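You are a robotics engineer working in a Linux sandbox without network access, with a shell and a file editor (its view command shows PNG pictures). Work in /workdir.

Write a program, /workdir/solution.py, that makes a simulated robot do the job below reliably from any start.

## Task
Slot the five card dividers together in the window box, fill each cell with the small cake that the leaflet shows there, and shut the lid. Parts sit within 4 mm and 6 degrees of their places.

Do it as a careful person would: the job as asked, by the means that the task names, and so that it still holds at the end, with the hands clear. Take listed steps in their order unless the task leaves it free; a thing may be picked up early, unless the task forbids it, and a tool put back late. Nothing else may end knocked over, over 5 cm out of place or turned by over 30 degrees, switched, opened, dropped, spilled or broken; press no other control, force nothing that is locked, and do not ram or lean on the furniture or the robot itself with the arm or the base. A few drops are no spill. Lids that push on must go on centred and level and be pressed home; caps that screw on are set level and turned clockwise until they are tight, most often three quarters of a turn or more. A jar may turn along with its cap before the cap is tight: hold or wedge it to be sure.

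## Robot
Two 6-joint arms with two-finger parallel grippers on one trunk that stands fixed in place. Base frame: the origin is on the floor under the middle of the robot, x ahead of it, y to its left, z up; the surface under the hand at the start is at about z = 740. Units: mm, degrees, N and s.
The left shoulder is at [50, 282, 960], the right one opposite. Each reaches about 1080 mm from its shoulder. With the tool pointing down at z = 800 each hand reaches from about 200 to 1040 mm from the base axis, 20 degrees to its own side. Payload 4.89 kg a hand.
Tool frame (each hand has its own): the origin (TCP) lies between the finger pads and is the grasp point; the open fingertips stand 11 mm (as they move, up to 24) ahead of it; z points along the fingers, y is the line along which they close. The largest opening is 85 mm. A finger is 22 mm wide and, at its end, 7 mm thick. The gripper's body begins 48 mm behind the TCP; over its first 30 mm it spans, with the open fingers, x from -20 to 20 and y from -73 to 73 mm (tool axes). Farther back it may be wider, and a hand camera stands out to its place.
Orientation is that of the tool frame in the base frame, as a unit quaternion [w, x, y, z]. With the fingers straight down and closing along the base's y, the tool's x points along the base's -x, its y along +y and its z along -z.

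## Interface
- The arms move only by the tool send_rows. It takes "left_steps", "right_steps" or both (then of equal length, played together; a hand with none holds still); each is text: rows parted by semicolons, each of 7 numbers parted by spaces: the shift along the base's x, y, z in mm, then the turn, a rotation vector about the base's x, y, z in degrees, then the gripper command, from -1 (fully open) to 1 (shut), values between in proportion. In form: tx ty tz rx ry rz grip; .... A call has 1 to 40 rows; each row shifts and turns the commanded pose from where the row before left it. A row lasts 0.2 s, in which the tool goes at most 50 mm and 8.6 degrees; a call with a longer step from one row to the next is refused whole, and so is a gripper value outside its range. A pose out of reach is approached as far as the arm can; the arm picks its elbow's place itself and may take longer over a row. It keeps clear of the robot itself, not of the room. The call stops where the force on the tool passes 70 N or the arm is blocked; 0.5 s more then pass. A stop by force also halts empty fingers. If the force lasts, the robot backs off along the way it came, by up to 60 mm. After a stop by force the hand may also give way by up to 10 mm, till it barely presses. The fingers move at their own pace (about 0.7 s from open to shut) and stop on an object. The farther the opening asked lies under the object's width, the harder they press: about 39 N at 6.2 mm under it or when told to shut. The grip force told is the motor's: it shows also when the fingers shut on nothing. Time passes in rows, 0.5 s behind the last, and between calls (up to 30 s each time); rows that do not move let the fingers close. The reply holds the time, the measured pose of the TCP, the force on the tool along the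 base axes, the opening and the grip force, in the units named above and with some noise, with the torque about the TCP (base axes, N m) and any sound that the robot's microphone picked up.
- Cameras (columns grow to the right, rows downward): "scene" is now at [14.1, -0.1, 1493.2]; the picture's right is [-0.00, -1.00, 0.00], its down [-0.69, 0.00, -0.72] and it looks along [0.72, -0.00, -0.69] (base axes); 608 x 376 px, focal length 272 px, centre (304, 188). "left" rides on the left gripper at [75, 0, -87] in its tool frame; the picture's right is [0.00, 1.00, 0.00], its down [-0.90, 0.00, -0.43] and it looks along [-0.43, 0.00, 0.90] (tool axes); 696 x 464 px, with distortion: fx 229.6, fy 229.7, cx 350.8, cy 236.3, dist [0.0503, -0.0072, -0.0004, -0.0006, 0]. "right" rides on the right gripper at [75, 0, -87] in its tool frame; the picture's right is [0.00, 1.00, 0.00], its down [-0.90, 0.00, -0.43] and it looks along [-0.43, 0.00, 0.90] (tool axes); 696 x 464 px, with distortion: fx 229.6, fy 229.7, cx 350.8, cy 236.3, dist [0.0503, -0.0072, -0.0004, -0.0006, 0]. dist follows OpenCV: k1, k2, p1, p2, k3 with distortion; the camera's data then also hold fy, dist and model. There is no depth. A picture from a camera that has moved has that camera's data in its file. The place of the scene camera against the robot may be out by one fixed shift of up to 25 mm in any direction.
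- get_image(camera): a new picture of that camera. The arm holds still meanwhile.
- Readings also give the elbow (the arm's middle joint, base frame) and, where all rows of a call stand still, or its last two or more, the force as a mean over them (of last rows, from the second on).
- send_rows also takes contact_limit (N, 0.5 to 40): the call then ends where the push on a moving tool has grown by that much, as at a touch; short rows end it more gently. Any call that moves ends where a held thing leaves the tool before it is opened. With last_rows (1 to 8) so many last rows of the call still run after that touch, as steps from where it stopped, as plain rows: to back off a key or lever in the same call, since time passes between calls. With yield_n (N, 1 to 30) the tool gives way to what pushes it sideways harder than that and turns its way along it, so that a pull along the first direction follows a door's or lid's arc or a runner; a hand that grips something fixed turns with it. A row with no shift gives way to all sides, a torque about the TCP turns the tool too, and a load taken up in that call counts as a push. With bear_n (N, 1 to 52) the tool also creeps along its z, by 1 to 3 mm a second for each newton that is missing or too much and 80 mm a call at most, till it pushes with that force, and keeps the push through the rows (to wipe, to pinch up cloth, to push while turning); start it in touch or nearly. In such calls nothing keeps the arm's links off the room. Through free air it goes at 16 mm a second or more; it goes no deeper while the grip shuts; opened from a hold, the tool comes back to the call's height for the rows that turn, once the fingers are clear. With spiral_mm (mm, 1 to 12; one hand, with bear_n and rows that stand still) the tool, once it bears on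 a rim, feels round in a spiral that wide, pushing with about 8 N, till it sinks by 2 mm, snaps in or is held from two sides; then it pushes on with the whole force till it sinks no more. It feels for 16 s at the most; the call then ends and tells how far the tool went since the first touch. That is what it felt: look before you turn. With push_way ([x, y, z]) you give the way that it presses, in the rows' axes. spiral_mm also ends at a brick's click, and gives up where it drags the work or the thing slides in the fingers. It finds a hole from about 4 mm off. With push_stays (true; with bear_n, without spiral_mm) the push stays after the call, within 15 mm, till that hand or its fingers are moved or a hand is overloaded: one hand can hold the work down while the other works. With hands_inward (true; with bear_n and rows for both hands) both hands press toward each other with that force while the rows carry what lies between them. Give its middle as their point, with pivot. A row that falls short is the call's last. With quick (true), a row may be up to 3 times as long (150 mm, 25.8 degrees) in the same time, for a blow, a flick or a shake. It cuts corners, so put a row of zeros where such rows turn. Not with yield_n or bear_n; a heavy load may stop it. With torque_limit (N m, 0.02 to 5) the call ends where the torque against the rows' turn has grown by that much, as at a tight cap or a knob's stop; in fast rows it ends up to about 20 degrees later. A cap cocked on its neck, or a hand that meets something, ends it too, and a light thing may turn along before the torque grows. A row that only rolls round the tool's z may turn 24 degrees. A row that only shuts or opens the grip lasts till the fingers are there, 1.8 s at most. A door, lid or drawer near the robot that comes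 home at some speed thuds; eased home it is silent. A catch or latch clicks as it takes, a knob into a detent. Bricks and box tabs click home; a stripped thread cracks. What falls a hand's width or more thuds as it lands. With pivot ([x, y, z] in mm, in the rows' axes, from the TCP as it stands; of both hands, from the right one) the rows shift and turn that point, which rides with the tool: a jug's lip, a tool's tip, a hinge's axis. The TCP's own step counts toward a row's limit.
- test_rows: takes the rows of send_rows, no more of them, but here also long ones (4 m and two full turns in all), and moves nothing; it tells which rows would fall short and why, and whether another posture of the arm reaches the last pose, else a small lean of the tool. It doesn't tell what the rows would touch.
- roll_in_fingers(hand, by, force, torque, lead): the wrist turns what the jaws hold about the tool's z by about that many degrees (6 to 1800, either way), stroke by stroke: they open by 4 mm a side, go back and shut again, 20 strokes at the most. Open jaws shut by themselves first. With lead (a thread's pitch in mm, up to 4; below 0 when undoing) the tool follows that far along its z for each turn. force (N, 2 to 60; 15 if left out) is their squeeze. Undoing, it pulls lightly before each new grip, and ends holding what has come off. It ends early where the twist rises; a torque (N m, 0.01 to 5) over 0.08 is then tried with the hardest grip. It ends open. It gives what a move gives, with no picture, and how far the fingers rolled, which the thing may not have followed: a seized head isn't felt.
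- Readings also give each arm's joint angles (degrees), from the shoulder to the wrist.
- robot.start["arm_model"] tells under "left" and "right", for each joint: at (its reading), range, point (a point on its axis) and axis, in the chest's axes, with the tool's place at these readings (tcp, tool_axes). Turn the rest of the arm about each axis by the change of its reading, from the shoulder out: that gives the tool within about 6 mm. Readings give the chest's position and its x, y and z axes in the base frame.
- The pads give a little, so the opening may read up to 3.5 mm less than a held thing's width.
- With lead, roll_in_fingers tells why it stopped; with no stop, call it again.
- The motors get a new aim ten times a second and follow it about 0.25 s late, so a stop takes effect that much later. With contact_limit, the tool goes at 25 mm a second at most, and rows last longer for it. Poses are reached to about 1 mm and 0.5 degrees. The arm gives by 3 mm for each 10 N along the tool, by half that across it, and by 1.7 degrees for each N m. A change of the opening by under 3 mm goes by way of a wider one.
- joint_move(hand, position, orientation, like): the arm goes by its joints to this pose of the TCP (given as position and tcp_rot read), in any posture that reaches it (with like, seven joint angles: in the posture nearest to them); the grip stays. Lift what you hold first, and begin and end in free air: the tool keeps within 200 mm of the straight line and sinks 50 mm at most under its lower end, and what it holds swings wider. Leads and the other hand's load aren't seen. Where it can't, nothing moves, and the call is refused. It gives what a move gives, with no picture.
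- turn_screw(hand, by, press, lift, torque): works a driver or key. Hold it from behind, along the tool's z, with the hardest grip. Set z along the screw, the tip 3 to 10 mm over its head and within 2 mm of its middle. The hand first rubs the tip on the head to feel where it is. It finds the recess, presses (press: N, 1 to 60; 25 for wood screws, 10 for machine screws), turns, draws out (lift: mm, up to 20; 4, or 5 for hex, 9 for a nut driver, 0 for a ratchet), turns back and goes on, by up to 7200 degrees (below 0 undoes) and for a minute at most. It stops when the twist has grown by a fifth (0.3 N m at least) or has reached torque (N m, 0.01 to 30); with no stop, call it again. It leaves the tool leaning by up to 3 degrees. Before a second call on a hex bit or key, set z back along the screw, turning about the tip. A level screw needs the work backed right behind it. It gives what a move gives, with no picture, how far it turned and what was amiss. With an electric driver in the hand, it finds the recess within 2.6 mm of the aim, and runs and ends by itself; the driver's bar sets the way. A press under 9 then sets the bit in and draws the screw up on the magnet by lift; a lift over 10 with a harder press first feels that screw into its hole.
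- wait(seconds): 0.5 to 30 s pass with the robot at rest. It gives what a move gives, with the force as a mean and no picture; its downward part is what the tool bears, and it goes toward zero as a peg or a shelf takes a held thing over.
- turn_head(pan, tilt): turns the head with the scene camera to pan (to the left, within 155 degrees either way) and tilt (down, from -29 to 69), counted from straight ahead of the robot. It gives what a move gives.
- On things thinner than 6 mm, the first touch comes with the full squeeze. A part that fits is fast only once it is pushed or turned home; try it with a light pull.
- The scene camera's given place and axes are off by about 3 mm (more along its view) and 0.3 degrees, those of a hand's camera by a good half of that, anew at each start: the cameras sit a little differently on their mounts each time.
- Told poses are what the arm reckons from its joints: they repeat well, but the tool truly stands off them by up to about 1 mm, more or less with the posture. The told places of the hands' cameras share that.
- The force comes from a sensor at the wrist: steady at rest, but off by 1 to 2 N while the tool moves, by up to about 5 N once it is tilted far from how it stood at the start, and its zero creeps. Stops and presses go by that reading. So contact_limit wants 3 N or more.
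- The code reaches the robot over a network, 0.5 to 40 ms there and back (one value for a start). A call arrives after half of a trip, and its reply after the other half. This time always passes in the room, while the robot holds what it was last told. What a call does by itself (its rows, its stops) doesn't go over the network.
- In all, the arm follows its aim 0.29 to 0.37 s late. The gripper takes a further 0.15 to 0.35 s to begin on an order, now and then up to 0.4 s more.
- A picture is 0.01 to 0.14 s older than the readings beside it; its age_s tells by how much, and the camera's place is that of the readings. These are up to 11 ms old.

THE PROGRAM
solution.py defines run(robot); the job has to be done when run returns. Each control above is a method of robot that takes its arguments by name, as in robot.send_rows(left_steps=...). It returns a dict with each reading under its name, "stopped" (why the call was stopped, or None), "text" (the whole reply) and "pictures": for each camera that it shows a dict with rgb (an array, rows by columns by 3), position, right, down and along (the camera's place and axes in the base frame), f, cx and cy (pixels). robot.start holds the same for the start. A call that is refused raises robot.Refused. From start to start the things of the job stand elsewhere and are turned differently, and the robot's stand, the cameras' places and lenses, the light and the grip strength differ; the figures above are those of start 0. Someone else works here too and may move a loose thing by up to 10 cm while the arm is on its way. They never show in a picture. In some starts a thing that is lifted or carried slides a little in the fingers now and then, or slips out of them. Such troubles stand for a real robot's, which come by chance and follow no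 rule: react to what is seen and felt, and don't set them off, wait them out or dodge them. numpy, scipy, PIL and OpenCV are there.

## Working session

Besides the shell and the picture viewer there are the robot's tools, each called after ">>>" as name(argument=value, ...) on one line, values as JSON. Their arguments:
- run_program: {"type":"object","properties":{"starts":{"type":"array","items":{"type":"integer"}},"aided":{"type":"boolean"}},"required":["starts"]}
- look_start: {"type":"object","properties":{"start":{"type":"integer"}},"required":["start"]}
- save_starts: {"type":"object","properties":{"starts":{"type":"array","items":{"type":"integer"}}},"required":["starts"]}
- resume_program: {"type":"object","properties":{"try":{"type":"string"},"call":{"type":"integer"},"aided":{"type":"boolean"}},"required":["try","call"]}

Start 0 reads:
time_s: 0.0
left_position: [566.5, 249.6, 1023.6]
left_tcp_rot: [0.0, 0.0, 1.0, -0.001]
left_contact_force: [0.0, 0.0, 0.0]
left_wrist_torque: [0.0, 0.0, 0.0]
left_gripper_width: 85.2
left_grip_force: 0.0
left_joint angles: [4.0, 5.8, 0.0, 101.6, 107.4, 89.9, 4.0]
left_elbow: [102.9, 410.1, 1383.3]
right_position: [591.6, -171.2, 1063.1]
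right_tcp_rot: [-0.001, 0.001, 1.0, 0.0]
right_contact_force: [0.0, 0.0, 0.0]
right_wrist_torque: [0.0, 0.0, 0.0]
right_gripper_width: 85.2
right_grip_force: 0.2
right_joint angles: [11.9, 11.7, 0.0, 88.7, 100.4, 89.9, 11.9]
right_elbow: [143.0, -395.1, 1375.9]
chest position: [0.0, -0.2, 960.1]
chest axes: [[1.0, -0.0004, 0.0], [0.0004, 1.0, 0.0], [0.0, 0.0, 1.0]]
head pan, tilt: [0.0, 43.9]
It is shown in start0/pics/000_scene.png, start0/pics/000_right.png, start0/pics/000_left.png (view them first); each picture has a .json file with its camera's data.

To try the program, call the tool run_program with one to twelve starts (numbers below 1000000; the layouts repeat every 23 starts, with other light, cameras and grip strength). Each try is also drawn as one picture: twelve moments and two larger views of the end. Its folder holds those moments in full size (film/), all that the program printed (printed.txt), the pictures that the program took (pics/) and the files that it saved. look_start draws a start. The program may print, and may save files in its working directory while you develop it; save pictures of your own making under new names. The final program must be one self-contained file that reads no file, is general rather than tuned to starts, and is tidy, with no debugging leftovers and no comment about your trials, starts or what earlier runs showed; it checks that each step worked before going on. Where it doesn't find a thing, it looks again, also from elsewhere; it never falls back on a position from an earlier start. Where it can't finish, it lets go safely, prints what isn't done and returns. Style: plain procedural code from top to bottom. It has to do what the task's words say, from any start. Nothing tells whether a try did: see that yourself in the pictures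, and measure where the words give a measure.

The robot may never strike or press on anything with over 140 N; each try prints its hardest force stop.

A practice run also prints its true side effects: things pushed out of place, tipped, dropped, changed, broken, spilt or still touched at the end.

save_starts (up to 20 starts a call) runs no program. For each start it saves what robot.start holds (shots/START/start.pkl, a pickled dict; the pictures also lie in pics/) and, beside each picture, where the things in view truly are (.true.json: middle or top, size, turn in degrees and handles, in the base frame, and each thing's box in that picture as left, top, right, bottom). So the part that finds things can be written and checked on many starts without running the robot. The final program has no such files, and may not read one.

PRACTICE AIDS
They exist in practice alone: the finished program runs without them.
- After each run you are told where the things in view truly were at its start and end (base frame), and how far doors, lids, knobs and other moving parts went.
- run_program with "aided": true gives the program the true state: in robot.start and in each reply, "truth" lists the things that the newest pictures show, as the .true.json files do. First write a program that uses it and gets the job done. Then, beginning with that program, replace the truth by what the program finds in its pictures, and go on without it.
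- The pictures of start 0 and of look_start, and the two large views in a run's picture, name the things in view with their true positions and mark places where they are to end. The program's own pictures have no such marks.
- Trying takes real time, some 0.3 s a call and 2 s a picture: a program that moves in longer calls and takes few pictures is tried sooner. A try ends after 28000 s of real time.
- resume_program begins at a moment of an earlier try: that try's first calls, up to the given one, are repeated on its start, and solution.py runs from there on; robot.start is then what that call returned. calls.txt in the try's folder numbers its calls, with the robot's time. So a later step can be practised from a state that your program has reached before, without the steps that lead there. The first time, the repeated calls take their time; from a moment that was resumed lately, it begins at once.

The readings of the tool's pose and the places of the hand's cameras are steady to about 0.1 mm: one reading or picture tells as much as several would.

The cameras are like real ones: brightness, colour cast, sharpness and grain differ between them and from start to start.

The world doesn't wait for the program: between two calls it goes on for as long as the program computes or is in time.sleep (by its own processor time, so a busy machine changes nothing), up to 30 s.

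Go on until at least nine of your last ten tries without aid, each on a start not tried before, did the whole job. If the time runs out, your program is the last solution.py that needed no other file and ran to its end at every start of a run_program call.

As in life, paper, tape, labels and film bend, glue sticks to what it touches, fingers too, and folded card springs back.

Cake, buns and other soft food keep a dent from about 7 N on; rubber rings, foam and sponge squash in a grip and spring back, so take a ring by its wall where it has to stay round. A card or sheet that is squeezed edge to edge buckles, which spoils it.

```bash
cd /workdir; ls -laR . | head -50; cat start0/pics/*.json; nproc; free -g; python3 -V
```

```text
.:
total 16
drwxr-xr-x  4 agent agent 4096 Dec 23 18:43 .
drwxr-xr-x 22 root  root  4096 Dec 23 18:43 ..
drwxr-xr-x  2 agent agent 4096 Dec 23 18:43 pics
drwxr-xr-x  3 agent agent 4096 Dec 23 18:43 start0

./pics:
total 8
drwxr-xr-x 2 agent agent 4096 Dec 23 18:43 .
drwxr-xr-x 4 agent agent 4096 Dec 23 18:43 ..

./start0:
total 12
drwxr-xr-x 3 agent agent 4096 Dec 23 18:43 .
drwxr-xr-x 4 agent agent 4096 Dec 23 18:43 ..
drwxr-xr-x 2 agent agent 4096 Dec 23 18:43 pics

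./start0/pics:
total 1136
drwxr-xr-x 2 agent agent   4096 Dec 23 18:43 .
drwxr-xr-x 3 agent agent   4096 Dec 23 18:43 ..
-rw-r--r-- 1 agent agent    275 Jan  1  1970 000_left.json
-rw-r--r-- 1 agent agent 372175 Jan  1  1970 000_left.png
-rw-r--r-- 1 agent agent    272 Jan  1  1970 000_right.json
-rw-r--r-- 1 agent agent 443647 Jan  1  1970 000_right.png
-rw-r--r-- 1 agent agent    192 Jan  1  1970 000_scene.json
-rw-r--r-- 1 agent agent 319686 Jan  1  1970 000_scene.png
{"position": [491.2, 249.5, 1110.1], "right": [0.0004, 1.0, -0.0005], "down": [0.9026, -0.0001, 0.4305], "along": [0.4305, -0.0007, -0.9026], "f": 229.6, "cx": 350.8, "cy": 236.3, "fy": 229.7, "dist": [0.0503, -0.0072, -0.0004, -0.0006, 0], "model": "radial", "age_s": 0.095}{"position": [515.1, -171.2, 1151.4], "right": [0.002, 1.0, 0.0012], "down": [0.9032, -0.0023, 0.4292], "along": [0.4292, 0.0003, -0.9032], "f": 229.6, "cx": 350.8, "cy": 236.3, "fy": 229.7, "dist": [0.0503, -0.0072, -0.0004, -0.0006, 0], "model": "radial", "age_s": 0.09}{"position": [14.1, -0.1, 1493.2], "right": [-0.0012, -1.0, 0.0], "down": [-0.6939, 0.0008, -0.7201], "along": [0.7201, -0.0009, -0.6939], "f": 271.9, "cx": 304.0, "cy": 188.0, "age_s": 0.078}2
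               total        used        free      shared  buff/cache   available
Mem:               3           0           3           0           0           3
Swap:              0           0           0
Python 3.13.15
```

View /workdir/start0/pics/000_scene.png

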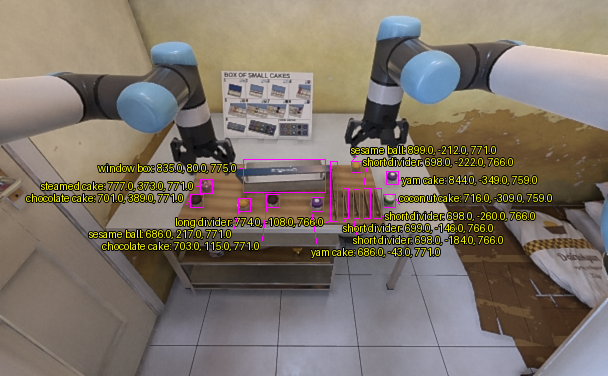

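View /workdir/start0/pics/000_right.png

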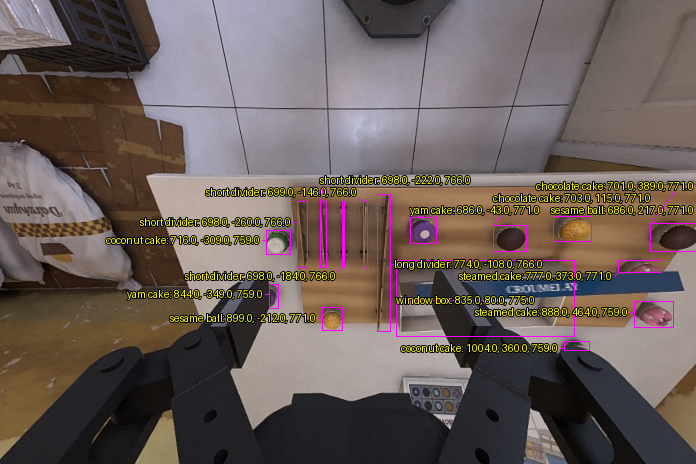

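View /workdir/start0/pics/000_left.png

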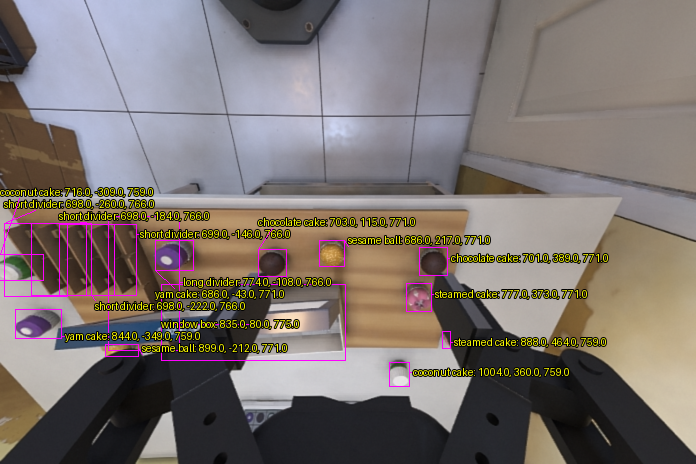

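>>> save_starts(starts=[0,1,2,3,4,5,6,7,8,9,10,11,12,13,14,15,16,17,18,19])

```text
shots/0: start.pkl, pics/000_scene.true.json, pics/000_right.true.json, pics/000_left.true.json
shots/1: start.pkl, pics/000_scene.true.json, pics/000_right.true.json, pics/000_left.true.json
shots/2: start.pkl, pics/000_scene.true.json, pics/000_right.true.json, pics/000_left.true.json
shots/3: start.pkl, pics/000_scene.true.json, pics/000_right.true.json, pics/000_left.true.json
shots/4: start.pkl, pics/000_scene.true.json, pics/000_right.true.json, pics/000_left.true.json
shots/5: start.pkl, pics/000_scene.true.json, pics/000_right.true.json, pics/000_left.true.json
shots/6: start.pkl, pics/000_scene.true.json, pics/000_right.true.json, pics/000_left.true.json
shots/7: start.pkl, pics/000_scene.true.json, pics/000_right.true.json, pics/000_left.true.json
shots/8: start.pkl, pics/000_scene.true.json, pics/000_right.true.json, pics/000_left.true.json
shots/9: start.pkl, pics/000_scene.true.json, pics/000_right.true.json, pics/000_left.true.json
shots/10: start.pkl, pics/000_scene.true.json, pics/000_right.true.json, pics/000_left.true.json
shots/11: start.pkl, pics/000_scene.true.json, pics/000_right.true.json, pics/000_left.true.json
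shots/12: start.pkl, pics/000_scene.true.json, pics/000_right.true.json, pics/000_left.true.json
shots/13: start.pkl, pics/000_scene.true.json, pics/000_right.true.json, pics/000_left.true.json
shots/14: start.pkl, pics/000_scene.true.json, pics/000_right.true.json, pics/000_left.true.json
shots/15: start.pkl, pics/000_scene.true.json, pics/000_right.true.json, pics/000_left.true.json
shots/16: start.pkl, pics/000_scene.true.json, pics/000_right.true.json, pics/000_left.true.json
shots/17: start.pkl, pics/000_scene.true.json, pics/000_right.true.json, pics/000_left.true.json
shots/18: start.pkl, pics/000_scene.true.json, pics/000_right.true.json, pics/000_left.true.json
shots/19: start.pkl, pics/000_scene.true.json, pics/000_right.true.json, pics/000_left.true.json
```

>>> save_starts(starts=[20,21,22])

```text
shots/20: start.pkl, pics/000_scene.true.json, pics/000_right.true.json, pics/000_left.true.json
shots/21: start.pkl, pics/000_scene.true.json, pics/000_right.true.json, pics/000_left.true.json
shots/22: start.pkl, pics/000_scene.true.json, pics/000_right.true.json, pics/000_left.true.json
```

>>> look_start(start=1)

```text
time_s: 0.0
left_position: [547.9, 353.7, 1032.6]
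left_tcp_rot: [-0.001, 0.001, 1.0, 0.0]
left_contact_force: [0.0, 0.0, 0.0]
left_wrist_torque: [0.0, 0.0, 0.0]
left_gripper_width: 85.2
left_grip_force: 0.1
left_joint angles: [-8.1, -0.3, 0.0, 106.6, 106.2, 90.0, -8.2]
left_elbow: [59.0, 413.1, 1385.0]
right_position: [550.8, -103.2, 1053.0]
right_tcp_rot: [0.001, 0.001, 1.0, 0.001]
right_contact_force: [0.0, 0.0, 0.0]
right_wrist_torque: [0.0, 0.0, 0.0]
right_gripper_width: 85.2
right_grip_force: 0.1
right_joint angles: [19.6, 11.5, 0.0, 90.5, 102.1, 89.9, 19.6]
right_elbow: [138.0, -385.1, 1376.1]
chest position: [0.0, 0.1, 959.9]
chest axes: [[1.0, -0.0004, 0.0], [0.0004, 1.0, 0.0], [0.0, 0.0, 1.0]]
head pan, tilt: [-10.8, 32.0]
pictures: runs/003_start1/pics/000_scene.png, runs/003_start1/pics/000_right.png, runs/003_start1/pics/000_left.png
```

```bash
cd /workdir; cat shots/0/pics/000_scene.true.json; echo; python3 -c "
import pickle
d=pickle.load(open('shots/0/start.pkl','rb'))
for k,v in d.items():
    if k=='pictures':
        for c,p in v.items(): print(c,{a:(b if a!='rgb' else b.shape) for a,b in p.items()})
    else: print(k,repr(v))
"; ls -R shots/0 runs; pip list 2>/dev/null
```

```text
{"time_s": 0.0, "things": [{"name": "window box", "centre": [835.0, 80.0, 775.0], "size": [305.0, 127.0, 46.0], "yaw": 94.0, "tilt": 0, "foot_top_z": [752.0, 798.0], "box": [243, 159, 325, 192]}, {"name": "long divider", "centre": [774.0, -108.0, 766.0], "size": [298.0, 3.0, 28.0], "yaw": 0.0, "tilt": 0, "foot_top_z": [752.0, 780.0], "box": [330, 161, 337, 221]}, {"name": "short divider", "centre": [699.0, -146.0, 766.0], "size": [120.0, 3.0, 28.0], "yaw": 0.0, "tilt": 0, "foot_top_z": [752.0, 780.0], "box": [343, 188, 348, 218]}, {"name": "short divider", "centre": [698.0, -184.0, 766.0], "size": [120.0, 3.0, 28.0], "yaw":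 0.0, "tilt": 0, "foot_top_z": [752.0, 780.0], "box": [353, 189, 359, 218]}, {"name": "short divider", "centre": [698.0, -222.0, 766.0], "size": [120.0, 3.0, 28.0], "yaw": 0.0, "tilt": 0, "foot_top_z": [752.0, 780.0], "box": [363, 188, 370, 218]}, {"name": "short divider", "centre": [698.0, -260.0, 766.0], "size": [120.0, 3.0, 28.0], "yaw": 0.0, "tilt": 0, "foot_top_z": [752.0, 780.0], "box": [373, 188, 381, 218]}, {"name": "steamed cake", "centre": [888.0, 464.0, 759.0], "size": [43.0, 43.0, 38.0], "yaw": 85.0, "tilt": 0, "foot_top_z": [740.0, 778.0]}, {"name": "steamed cake", "centre": [777.0, 373.0, 771.0], "size": [43.0, 43.0, 38.0], "yaw": 27.0, "tilt": 0, "foot_top_z": [752.0, 790.0], "box": [200, 179, 212, 193]}, {"name": "sesame ball", "centre": [899.0, -212.0, 771.0], "size": [43.0, 43.0, 38.0], "yaw": 158.0, "tilt": 0, "foot_top_z": [752.0, 790.0], "box": [351, 161, 361, 172]}, {"name": "sesame ball", "centre": [686.0, 217.0, 771.0], "size": [43.0, 43.0, 38.0], "yaw": 58.0, "tilt": 0, "foot_top_z": [752.0, 790.0], "box": [238, 198, 250, 211]}, {"name": "coconut cake", "centre": [1004.0, 360.0, 759.0], "size": [43.0, 43.0, 38.0], "yaw": -13.0, "tilt": 180, "foot_top_z": [740.0, 778.0]}, {"name": "coconut cake", "centre": [716.0, -309.0, 759.0], "size": [43.0, 43.0, 38.0], "yaw": -138.0, "tilt": 0, "foot_top_z": [740.0, 778.0], "box": [383, 194, 395, 207]}, {"name": "chocolate cake", "centre": [703.0, 115.0, 771.0], "size": [43.0, 43.0, 38.0], "yaw": -119.0, "tilt": 0, "foot_top_z": [752.0, 790.0], "box": [266, 194, 279, 207]}, {"name": "chocolate cake", "centre": [701.0, 389.0, 771.0], "size": [43.0, 43.0, 38.0], "yaw": -12.0, "tilt": 0, "foot_top_z": [752.0, 790.0], "box": [190, 194, 203, 207]}, {"name": "yam cake", "centre": [686.0, -43.0, 771.0], "size": [43.0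, 43.0, 38.0], "yaw": 151.0, "tilt": 0, "foot_top_z": [752.0, 790.0], "box": [311, 197, 323, 211]}, {"name": "yam cake", "centre": [844.0, -349.0, 759.0], "size": [43.0, 43.0, 38.0], "yaw": -87.0, "tilt": 0, "foot_top_z": [740.0, 778.0], "box": [386, 171, 398, 184]}]}
stopped None
text 'time_s: 0.0\nleft_position: [566.5, 249.6, 1023.6]\nleft_tcp_rot: [0.0, 0.0, 1.0, -0.001]\nleft_contact_force: [0.0, 0.0, 0.0]\nleft_wrist_torque: [0.0, 0.0, 0.0]\nleft_gripper_width: 85.2\nleft_grip_force: 0.0\nleft_joint angles: [4.0, 5.8, 0.0, 101.6, 107.4, 89.9, 4.0]\nleft_elbow: [102.9, 410.1, 1383.3]\nright_position: [591.6, -171.2, 1063.1]\nright_tcp_rot: [-0.001, 0.001, 1.0, 0.0]\nright_contact_force: [0.0, 0.0, 0.0]\nright_wrist_torque: [0.0, 0.0, 0.0]\nright_gripper_width: 85.2\nright_grip_force: 0.2\nright_joint angles: [11.9, 11.7, 0.0, 88.7, 100.4, 89.9, 11.9]\nright_elbow: [143.0, -395.1, 1375.9]\nchest position: [0.0, -0.2, 960.1]\nchest axes: [[1.0, -0.0004, 0.0], [0.0004, 1.0, 0.0], [0.0, 0.0, 1.0]]\nhead pan, tilt: [0.0, 43.9]'
time_s 0.0
left_position [566.5, 249.6, 1023.6]
left_tcp_rot [0.0, 0.0, 1.0, -0.001]
left_contact_force [0.0, 0.0, 0.0]
left_wrist_torque [0.0, 0.0, 0.0]
left_gripper_width 85.2
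left_grip_force 0.0
left_joint angles [4.0, 5.8, 0.0, 101.6, 107.4, 89.9, 4.0]
left_elbow [102.9, 410.1, 1383.3]
right_position [591.6, -171.2, 1063.1]
right_tcp_rot [-0.001, 0.001, 1.0, 0.0]
right_contact_force [0.0, 0.0, 0.0]
right_wrist_torque [0.0, 0.0, 0.0]
right_gripper_width 85.2
right_grip_force 0.2
right_joint angles [11.9, 11.7, 0.0, 88.7, 100.4, 89.9, 11.9]
right_elbow [143.0, -395.1, 1375.9]
chest position [0.0, -0.2, 960.1]
chest axes [[1.0, -0.0004, 0.0], [0.0004, 1.0, 0.0], [0.0, 0.0, 1.0]]
head pan, tilt [0.0, 43.9]
scene {'position': array([ 1.4100e+01, -1.0000e-01,  1.4932e+03]), 'right': array([-0.0012, -1.    ,  0.    ]), 'down': array([-0.6939,  0.0008, -0.7201]), 'along': array([ 0.7201, -0.0009, -0.6939]), 'f': 271.9, 'cx': 304.0, 'cy': 188.0, 'age_s': 0.078, 'rgb': (376, 608, 3)}
right {'position': array([ 515.1, -171.2, 1151.4]), 'right': array([0.002 , 1.    , 0.0012]), 'down': array([ 0.9032, -0.0023,  0.4292]), 'along': array([ 4.292e-01,  3.000e-04, -9.032e-01]), 'f': 229.6, 'cx': 350.8, 'cy': 236.3, 'fy': 229.7, 'dist': array([ 0.0503, -0.0072, -0.0004, -0.0006,  0.    ]), 'model': 'radial', 'age_s': 0.09, 'rgb': (464, 696, 3)}
left {'position': array([ 491.2,  249.5, 1110.1]), 'right': array([ 4.e-04,  1.e+00, -5.e-04]), 'down': array([ 9.026e-01, -1.000e-04,  4.305e-01]), 'along': array([ 4.305e-01, -7.000e-04, -9.026e-01]), 'f': 229.6, 'cx': 350.8, 'cy': 236.3, 'fy': 229.7, 'dist': array([ 0.0503, -0.0072, -0.0004, -0.0006,  0.    ]), 'model': 'radial', 'age_s': 0.095, 'rgb': (464, 696, 3)}
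arm_model {'left': {'at': [4.02, 5.8, 0.0, 101.61, 107.42, 89.94, 4.02], 'range': [[-170.0, 170.0], [-95.0, 112.0], [0.0, 0.0], [2.0, 164.0], [-66.0, 273.0], [-170.0, 170.0], [-175.0, 175.0]], 'point': [[60.0, 420.0, 0.0], [50.3, 282.3, 0.0], [50.3, 282.3, 0.0], [102.4, 410.0, 422.8], [475.5, 383.8, 305.5], [466.6, 257.1, 305.5], [566.4, 250.0, 205.6]], 'axis': [[0.0, 0.0, -1.0], [0.0701, 0.9975, 0.0], [0.0, 0.0, 0.0], [0.0701, 0.9975, 0.0], [-0.0701, -0.9975, 0.0], [0.9975, -0.0701, 0.0003], [-0.0002, 0.001, 1.0]], 'slides': [False, False, False, False, False, False, False], 'tcp': [566.4, 249.8, 63.5], 'tool_axes': [[-1.0, -0.0001, -0.0002], [-0.0001, 1.0, -0.001], [0.0002, -0.001, -1.0]]}, 'right': {'at': [11.88, 11.73, 0.0, 88.7, 100.37, 89.94, 11.95], 'range': [[-170.0, 170.0], [-95.0, 112.0], [0.0, 0.0], [2.0, 164.0], [-66.0, 273.0], [-170.0, 170.0], [-175.0, 175.0]], 'point': [[60.0, -420.0, 0.0], [31.6, -285.0, 0.0], [31.6, -285.0, 0.0], [143.1, -395.4, 416.1], [520.4, -316.0, 345.1], [494.3, -191.7, 345.1], [592.0, -171.1, 245.0]], 'axis': [[0.0, 0.0, 1.0], [-0.2058, 0.9786, 0.0], [0.0, 0.0, 0.0], [-0.2058, 0.9786, 0.0], [0.2058, -0.9786, 0.0], [-0.9786, -0.2058, 0.001], [-0.0012, 0.0007, -1.0]], 'slides': [False, False, False, False, False, False, False], 'tcp': [591.8, -171.0, 103.0], 'tool_axes': [[-1.0, 0.0012, 0.0012], [0.0012, 1.0, 0.0007], [-0.0012, 0.0007, -1.0]]}}
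runs:
003_start1

runs/003_start1:
pics

runs/003_start1/pics:
000_left.json
000_left.png
000_right.json
000_right.png
000_scene.json
000_scene.png

shots/0:
pics
start.pkl

shots/0/pics:
000_left.json
000_left.png
000_left.true.json
000_right.json
000_right.png
000_right.true.json
000_scene.json
000_scene.png
000_scene.true.json
```

View /workdir/runs/003_start1/pics/000_scene.png

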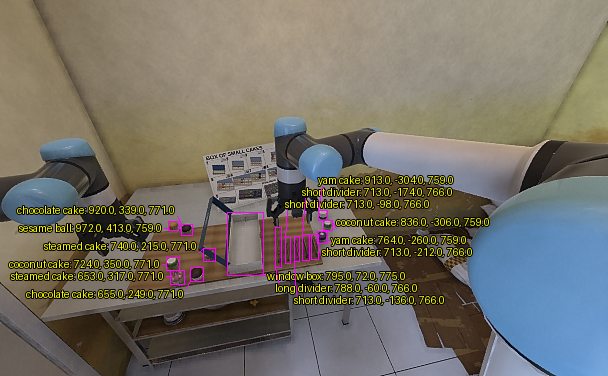

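```bash
cd /workdir; python3 -c "
import json,pickle
for s in range(23):
    t=json.load(open(f'shots/{s}/pics/000_scene.true.json'))['things']
    d=pickle.load(open(f'shots/{s}/start.pkl','rb'))
    print('---',s,d['left_position'],d['right_position'],d['head pan, tilt'],d['chest position'],d['pictures']['scene']['f'],d['pictures']['left']['f'])
    print('  '+'; '.join(f\"{x['name'][:5]} {[int(v) for v in x['centre']]} {int(x['yaw'])}\"+(f\" T{x['tilt']}\" if x['tilt'] else '') + (f\" {[int(v) for v in x['size']]}\" if i in (0,1,2,6) else '') for i,x in enumerate(t)))
"
python3 -c "
from PIL import Image
for k in range(4):
    W=Image.new('RGB',(608*3,376*2))
    for i in range(6):
        s=k*6+i
        if s>22: break
        W.paste(Image.open(f'shots/{s}/pics/000_scene.png'),((i%3)*608,(i//3)*376))
    W.save(f'pics/sheet{k}.png')
"
```

```text
--- 0 [566.5, 249.6, 1023.6] [591.6, -171.2, 1063.1] [0.0, 43.9] [0.0, -0.2, 960.1] 271.9 229.6
  windo [835, 80, 775] 94 [305, 127, 46]; long  [774, -108, 766] 0 [298, 3, 28]; short [699, -146, 766] 0 [120, 3, 28]; short [698, -184, 766] 0; short [698, -222, 766] 0; short [698, -260, 766] 0; steam [888, 464, 759] 85 [43, 43, 38]; steam [777, 373, 771] 27; sesam [899, -212, 771] 158; sesam [686, 217, 771] 58; cocon [1004, 360, 759] -13 T180; cocon [716, -309, 759] -138; choco [703, 115, 771] -119; choco [701, 389, 771] -12; yam c [686, -43, 771] 151; yam c [844, -349, 759] -87
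--- 1 [547.9, 353.7, 1032.6] [550.8, -103.2, 1053.0] [-10.8, 32.0] [0.0, 0.1, 959.9] 235.5 229.6
  windo [795, 72, 775] 1 [305, 127, 46]; long  [788, -60, 766] 0 [298, 3, 28]; short [713, -98, 766] 0 [120, 3, 28]; short [713, -136, 766] 0; short [713, -174, 766] 0; short [713, -212, 766] 0; steam [653, 317, 771] -24 [43, 43, 38]; steam [740, 215, 771] 43; sesam [939, -168, 771] 11; sesam [972, 413, 759] -47; cocon [724, 350, 771] -66; cocon [836, -306, 759] 156; choco [920, 339, 771] 86; choco [655, 249, 771] -103; yam c [764, -260, 759] -40; yam c [913, -304, 759] -76 T180
--- 2 [605.1, 287.7, 1063.9] [606.5, -223.3, 1078.1] [-4.0, 44.0] [0.1, -0.1, 960.0] 303.2 229.6
  windo [834, -54, 775] 164 [305, 127, 46]; long  [779, -206, 766] 0 [298, 3, 28]; short [704, -243, 766] 0 [120, 3, 28]; short [704, -281, 766] 0; short [703, -319, 766] 0; short [703, -357, 766] 0; steam [943, 336, 771] 118 [43, 43, 38]; steam [818, 279, 771] -158; sesam [889, -289, 771] -82; sesam [902, 243, 771] -131; cocon [712, 227, 771] 37; cocon [772, -422, 759] 24; choco [757, 132, 771] -8; choco [667, 93, 771] -68; yam c [992, -293, 759] -46; yam c [927, -424, 759] 164
--- 3 [513.3, 225.0, 1086.0] [668.4, -274.1, 998.4] [1.8, 45.0] [0.0, 0.0, 960.0] 311.6 229.6
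  windo [840, -5, 775] -93 [305, 127, 46]; long  [788, -210, 766] 0 [298, 3, 28]; short [713, -248, 766] 0 [120, 3, 28]; short [713, -286, 766] 0; short [713, -324, 766] 0; short [713, -362, 766] 0; steam [685, 225, 771] 98 [43, 43, 38]; steam [686, 154, 771] 170; sesam [974, -270, 759] -90; sesam [716, 71, 771] 33; cocon [657, 364, 759] -69; cocon [660, -61, 771] -111; choco [844, 293, 771] -16; choco [944, 249, 771] -148; yam c [991, -369, 759] 108; yam c [677, -422, 759] 6
--- 4 [601.8, 173.8, 1018.3] [677.4, -373.6, 1074.6] [-13.0, 44.1] [0.1, -0.1, 960.1] 244.6 229.6
  windo [866, -70, 775] -90 [305, 127, 46]; long  [788, -260, 766] 0 [298, 3, 28]; short [713, -298, 766] 0 [120, 3, 28]; short [713, -336, 766] 0; short [713, -374, 766] 0; short [713, -412, 766] 0; steam [640, 98, 771] -146 [43, 43, 38]; steam [756, 72, 771] -11; sesam [718, -487, 759] -157; sesam [748, 324, 759] -33; cocon [740, -21, 771] -29; cocon [755, -90, 771] -18; choco [911, 262, 771] -174; choco [915, 201, 771] 83; yam c [982, -454, 759] -53; yam c [817, -379, 771] -42
--- 5 [617.2, 378.2, 1093.0] [666.0, -239.1, 1071.2] [0.1, 41.7] [0.0, -0.0, 960.1] 263.6 229.6
  windo [893, 76, 775] 1 [305, 127, 46]; long  [888, -160, 766] 0 [298, 3, 28]; short [813, -198, 766] 0 [120, 3, 28]; short [813, -236, 766] 0; short [813, -274, 766] 0; short [813, -312, 766] 0; steam [754, 331, 771] -13 [43, 43, 38]; steam [928, 423, 759] -84; sesam [923, -402, 759] 110; sesam [1014, 470, 761] 63 T137; cocon [734, 410, 764] -108 T23; cocon [806, -361, 759] -118; choco [808, 210, 771] 67; choco [961, 316, 771] 24; yam c [912, -297, 771] -178; yam c [862, -35, 771] 109
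--- 6 [538.7, 158.1, 1045.6] [558.5, -315.9, 1084.3] [-10.0, 46.4] [-0.1, 0.2, 959.9] 310.6 229.6
  windo [917, -137, 775] 175 [305, 127, 46]; long  [788, -260, 766] 0 [298, 3, 28]; short [713, -298, 766] 0 [120, 3, 28]; short [713, -336, 766] 0; short [713, -374, 766] 0; short [713, -412, 766] 0; steam [715, -57, 771] 170 [43, 43, 38]; steam [638, 250, 771] 156; sesam [918, -351, 771] -78; sesam [1020, 199, 759] -97 T180; cocon [851, 217, 771] 60; cocon [674, -146, 771] 74; choco [867, 362, 759] -98 T180; choco [756, 259, 771] 82; yam c [649, -465, 759] 134; yam c [785, -22, 771] 105
--- 7 [567.4, 303.5, 1018.4] [536.8, -160.6, 1081.8] [8.7, 41.5] [-0.0, -0.1, 959.8] 240.9 229.6
  windo [912, 142, 775] 4 [305, 127, 46]; long  [838, -110, 766] 0 [298, 3, 28]; short [763, -148, 766] 0 [120, 3, 28]; short [763, -186, 766] 0; short [763, -224, 766] 0; short [763, -262, 766] 0; steam [896, 461, 759] 168 [43, 43, 38]; steam [827, 513, 759] -10 T180; sesam [801, -2, 771] 2; sesam [741, 259, 771] 133; cocon [869, 353, 771] 159; cocon [916, 24, 771] -94; choco [711, 158, 771] 150; choco [720, 376, 771] 59; yam c [978, -300, 759] 18; yam c [733, -57, 771] -167
--- 8 [612.9, 371.3, 1036.3] [646.0, -262.0, 1032.5] [1.0, 43.4] [0.0, 0.1, 960.2] 267.7 229.6
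  windo [889, 68, 775] 89 [305, 127, 46]; long  [788, -160, 766] 0 [298, 3, 28]; short [713, -198, 766] 0 [120, 3, 28]; short [713, -236, 766] 0; short [713, -274, 766] 0; short [713, -312, 766] 0; steam [656, 381, 771] -1 [43, 43, 38]; steam [640, 232, 771] -166; sesam [903, -220, 771] -143; sesam [760, 370, 771] -116; cocon [692, 31, 771] 123; cocon [808, -362, 759] 22; choco [1019, 334, 759] -171 T180; choco [850, 348, 771] 79; yam c [730, -362, 759] 155; yam c [974, -331, 759] -78
--- 9 [557.8, 321.6, 1043.9] [637.4, -270.1, 1023.5] [1.1, 44.0] [0.2, -0.0, 959.9] 251.4 229.6
  windo [866, -20, 775] -90 [305, 127, 46]; long  [788, -210, 766] 0 [298, 3, 28]; short [713, -248, 766] 0 [120, 3, 28]; short [713, -286, 766] 0; short [713, -324, 766] 0; short [713, -362, 766] 0; steam [681, 308, 771] 154 [43, 43, 38]; steam [637, 7, 771] -41; sesam [882, -434, 759] -140; sesam [729, 87, 771] 53; cocon [940, 317, 771] -136; cocon [665, -131, 771] -25; choco [673, 204, 771] -104; choco [758, 183, 771] 166; yam c [917, -270, 771] 8; yam c [742, -77, 771] 164
--- 10 [518.2, 213.5, 1051.6] [628.7, -237.3, 1094.1] [0.8, 43.2] [-0.1, 0.0, 959.9] 256.3 229.6
  windo [862, -63, 775] -90 [305, 127, 46]; long  [786, -254, 766] 0 [298, 3, 28]; short [711, -292, 766] 0 [120, 3, 28]; short [711, -330, 766] 0; short [712, -368, 766] 0; short [712, -406, 766] 0; steam [642, 279, 771] -24 [43, 43, 38]; steam [660, -92, 771] 63; sesam [842, -508, 759] -94; sesam [916, 363, 759] 82 T180; cocon [759, 210, 771] -127; cocon [901, -443, 759] 0; choco [737, -24, 771] 52; choco [771, 316, 759] -55; yam c [728, -163, 771] 119; yam c [1024, -338, 759] -52 T180
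--- 11 [625.6, 275.5, 1012.8] [533.8, -171.1, 1047.2] [0.5, 42.7] [-0.1, 0.2, 960.1] 224.6 229.6
  windo [900, 110, 775] -94 [305, 127, 46]; long  [790, -161, 766] 0 [298, 3, 28]; short [715, -198, 766] 0 [120, 3, 28]; short [715, -236, 766] 0; short [714, -274, 766] 0; short [714, -312, 766] 0; steam [760, 189, 771] -76 [43, 43, 38]; steam [665, 158, 771] -55; sesam [718, -119, 771] 1; sesam [636, 266, 771] -20; cocon [744, 96, 771] -117; cocon [799, -405, 759] 49; choco [743, 339, 771] -86; choco [754, 22, 771] 160; yam c [907, -264, 771] 58; yam c [935, -380, 759] 141
--- 12 [498.0, 369.6, 1088.0] [556.5, -67.7, 1083.0] [11.8, 44.1] [0.0, -0.2, 959.9] 280.4 229.6
  windo [866, 130, 775] -90 [305, 127, 46]; long  [788, -60, 766] 0 [298, 3, 28]; short [713, -98, 766] 0 [120, 3, 28]; short [713, -136, 766] 0; short [713, -174, 766] 0; short [713, -212, 766] 0; steam [794, 338, 771] -49 [43, 43, 38]; steam [766, 211, 771] -6; sesam [676, 52, 771] 179; sesam [940, 349, 771] 150; cocon [685, 177, 771] 129; cocon [900, -177, 771] 94; choco [631, 525, 761] -2 T76; choco [675, 392, 771] 107; yam c [760, 65, 771] -122; yam c [908, -257, 759] -173
--- 13 [578.4, 234.9, 1026.8] [541.6, -144.2, 1033.4] [-1.1, 43.4] [0.1, -0.1, 959.9] 255.7 229.6
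  windo [912, 29, 775] 69 [305, 127, 46]; long  [788, -160, 766] 0 [298, 3, 28]; short [713, -198, 766] 0 [120, 3, 28]; short [713, -236, 766] 0; short [713, -274, 766] 0; short [713, -312, 766] 0; steam [814, 352, 771] -101 [43, 43, 38]; steam [652, -74, 771] -81; sesam [882, -401, 759] -174; sesam [660, 415, 759] -67; cocon [872, 246, 771] 133; cocon [950, -370, 759] -124; choco [709, 62, 771] -74; choco [906, 346, 771] -129; yam c [998, -239, 759] -33; yam c [732, -384, 759] 120
--- 14 [648.6, 380.3, 1005.3] [545.0, -129.9, 1065.2] [1.8, 42.8] [0.1, -0.1, 960.0] 275.1 229.6
  windo [934, 29, 775] 128 [305, 127, 46]; long  [788, -160, 766] 0 [298, 3, 28]; short [713, -198, 766] 0 [120, 3, 28]; short [713, -236, 766] 0; short [713, -274, 766] 0; short [713, -312, 766] 0; steam [640, 409, 759] 123 [43, 43, 38]; steam [637, 21, 771] -40; sesam [744, -45, 771] 46; sesam [748, 366, 771] 4; cocon [658, -67, 771] 53; cocon [865, -397, 759] -151; choco [918, 427, 761] -5 T76; choco [758, 245, 771] 64; yam c [739, -378, 759] 145; yam c [636, -371, 759] -148
--- 15 [581.3, 325.0, 1066.4] [600.0, -188.7, 1052.0] [1.3, 37.2] [-0.1, 0.0, 959.7] 300.3 229.6
  windo [822, 27, 775] 157 [305, 127, 46]; long  [788, -160, 766] 0 [298, 3, 28]; short [713, -198, 766] 0 [120, 3, 28]; short [713, -236, 766] 0; short [713, -274, 766] 0; short [713, -312, 766] 0; steam [895, 415, 759] -116 [43, 43, 38]; steam [732, 411, 764] 170 T22; sesam [920, -373, 759] 130; sesam [1016, 351, 759] -99 T180; cocon [709, 341, 771] -4; cocon [712, -393, 759] -171; choco [1024, 281, 761] -114 T137; choco [812, 414, 759] -24; yam c [852, -262, 771] 161; yam c [812, -383, 759] -44
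--- 16 [694.2, 239.9, 1017.1] [713.0, -374.9, 998.0] [-5.2, 44.6] [-0.0, -0.0, 959.9] 246.1 229.6
  windo [866, -20, 775] -90 [305, 127, 46]; long  [788, -210, 766] 0 [298, 3, 28]; short [713, -248, 766] 0 [120, 3, 28]; short [713, -286, 766] 0; short [713, -324, 766] 0; short [713, -362, 766] 0; steam [696, 14, 771] -158 [43, 43, 38]; steam [658, 316, 771] -146; sesam [743, -451, 759] 14; sesam [743, 404, 759] 55 T180; cocon [869, 209, 771] 65; cocon [907, -446, 759] 86; choco [676, 120, 771] 154; choco [756, -118, 771] -9; yam c [985, -401, 759] -85; yam c [686, -135, 771] 77
--- 17 [523.7, 198.6, 1102.6] [623.5, -243.9, 1000.7] [-6.2, 43.7] [-0.1, 0.0, 959.9] 279.9 229.6
  windo [879, -112, 775] 27 [305, 127, 46]; long  [788, -260, 766] 0 [298, 3, 28]; short [713, -298, 766] 0 [120, 3, 28]; short [713, -336, 766] 0; short [713, -374, 766] 0; short [713, -412, 766] 0; steam [919, 327, 761] -47 T76 [43, 43, 38]; steam [1024, 174, 759] 6 T180; sesam [977, -460, 759] -28; sesam [945, 111, 771] 47; cocon [789, 202, 771] -104; cocon [780, -469, 759] 111; choco [666, 164, 771] 20; choco [766, 276, 771] 16; yam c [936, -315, 771] -141; yam c [656, -179, 771] -37
--- 18 [553.4, 383.3, 1047.9] [585.8, -181.7, 997.6] [3.9, 44.1] [0.0, 0.2, 959.9] 293.3 229.6
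  windo [894, 96, 775] 148 [305, 127, 46]; long  [777, -109, 766] 0 [298, 3, 28]; short [702, -146, 766] 0 [120, 3, 28]; short [702, -184, 766] 0; short [701, -222, 766] 0; short [701, -260, 766] 0; steam [830, 467, 759] -76 [43, 43, 38]; steam [642, 105, 771] -95; sesam [839, -317, 759] 31; sesam [694, 250, 771] -86; cocon [625, 37, 771] 56; cocon [642, -62, 771] -103; choco [671, 463, 764] 139 T23; choco [828, 402, 771] 1; yam c [919, -271, 771] 43; yam c [700, -307, 759] 164
--- 19 [624.8, 375.1, 1057.4] [580.5, -121.7, 1036.0] [1.0, 42.5] [0.1, -0.2, 960.1] 246.0 229.6
  windo [839, 100, 775] -4 [305, 127, 46]; long  [788, -110, 766] 0 [298, 3, 28]; short [713, -148, 766] 0 [120, 3, 28]; short [713, -186, 766] 0; short [713, -224, 766] 0; short [713, -262, 766] 0; steam [701, 303, 771] -10 [43, 43, 38]; steam [917, 460, 759] -1; sesam [784, -348, 759] 157; sesam [804, 427, 771] -42; cocon [947, 388, 771] -32; cocon [908, -152, 771] 96; choco [733, 461, 759] 89; choco [786, -17, 771] 83; yam c [979, -282, 759] -72; yam c [983, -129, 759] 39
--- 20 [561.4, 231.4, 1068.5] [583.2, -232.4, 1100.4] [-4.7, 42.8] [-0.1, -0.0, 960.0] 240.2 229.6
  windo [826, -68, 775] -130 [305, 127, 46]; long  [788, -260, 766] 0 [298, 3, 28]; short [713, -298, 766] 0 [120, 3, 28]; short [713, -336, 766] 0; short [713, -374, 766] 0; short [713, -412, 766] 0; steam [779, 365, 759] 84 T180 [43, 43, 38]; steam [679, 181, 771] -52; sesam [872, -475, 759] -19; sesam [712, 278, 771] 173; cocon [905, 356, 759] 171 T180; cocon [673, -501, 759] -65; choco [911, 220, 771] 14; choco [637, 310, 764] 85 T23; yam c [787, -504, 759] 24; yam c [985, -325, 759] -154
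--- 21 [553.8, 236.3, 1014.5] [627.4, -238.1, 1027.5] [-7.3, 43.8] [-0.0, -0.1, 959.9] 227.3 229.6
  windo [899, -49, 775] 84 [305, 127, 46]; long  [788, -260, 766] 0 [298, 3, 28]; short [713, -298, 766] 0 [120, 3, 28]; short [713, -336, 766] 0; short [713, -374, 766] 0; short [713, -412, 766] 0; steam [677, 185, 771] 32 [43, 43, 38]; steam [777, 316, 759] 125; sesam [897, -307, 771] 28; sesam [939, 237, 771] 67; cocon [736, 84, 771] -114; cocon [698, -125, 771] 33; choco [653, 78, 771] 138; choco [638, -43, 771] -39; yam c [696, -506, 759] -67; yam c [918, -372, 771] -173
--- 22 [535.7, 165.6, 1084.9] [572.3, -192.9, 1030.1] [-1.7, 42.9] [0.1, -0.1, 959.9] 255.1 229.6
  windo [928, -168, 775] 180 [305, 127, 46]; long  [788, -260, 766] 0 [298, 3, 28]; short [713, -298, 766] 0 [120, 3, 28]; short [713, -336, 766] 0; short [713, -374, 766] 0; short [713, -412, 766] 0; steam [868, 234, 771] 32 [43, 43, 38]; steam [885, -60, 771] -98; sesam [816, -408, 771] -81; sesam [701, 310, 759] 91; cocon [741, -27, 771] -154; cocon [792, -492, 759] -46; choco [974, 163, 759] -97; choco [824, -37, 771] 172; yam c [703, -461, 759] -179; yam c [654, -106, 771] -179
```

View /workdir/pics/sheet0.png

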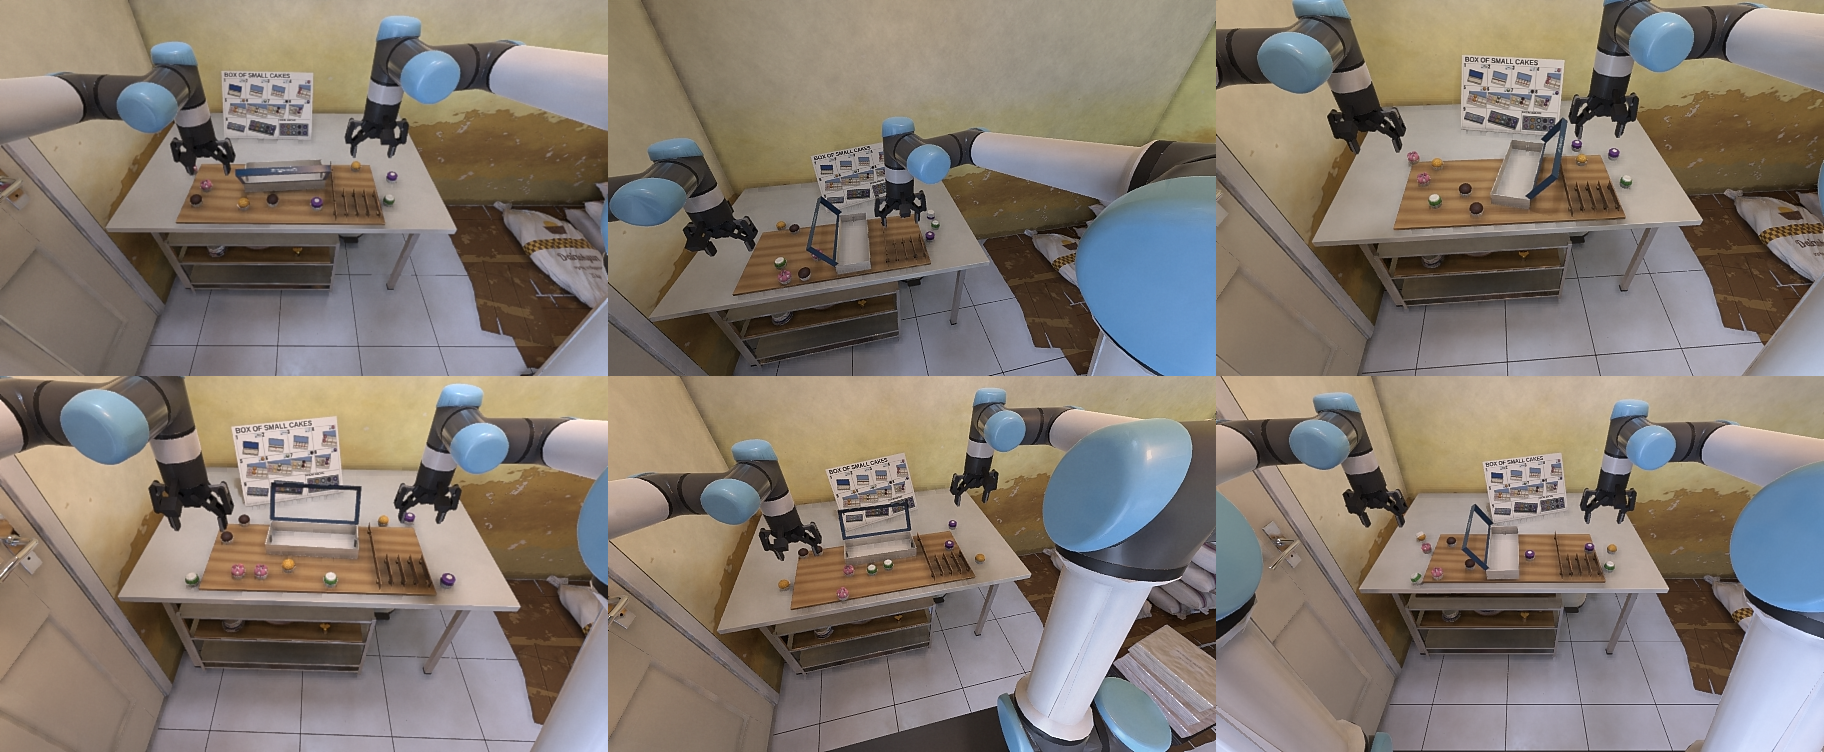

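```bash
cd /workdir; python3 -c "
from PIL import Image
import json
# crops around the table, enlarged
def crop(s):
    t=json.load(open(f'shots/{s}/pics/000_scene.true.json'))['things']
    b=[x['box'] for x in t if 'box' in x]
    cx=(min(x[0] for x in b)+max(x[2] for x in b))//2; cy=(min(x[1] for x in b)+max(x[3] for x in b))//2
    im=Image.open(f'shots/{s}/pics/000_scene.png').crop((cx-160,cy-130,cx+160,cy+70)).resize((640,400),Image.LANCZOS)
    return im
for k,ss in enumerate([range(6,15),range(15,23)]):
    W=Image.new('RGB',(640*3,400*3))
    for i,s in enumerate(ss): W.paste(crop(s),((i%3)*640,(i//3)*400))
    W.save(f'pics/sheetb{k}.png')
"
```

```text
(no output)
```

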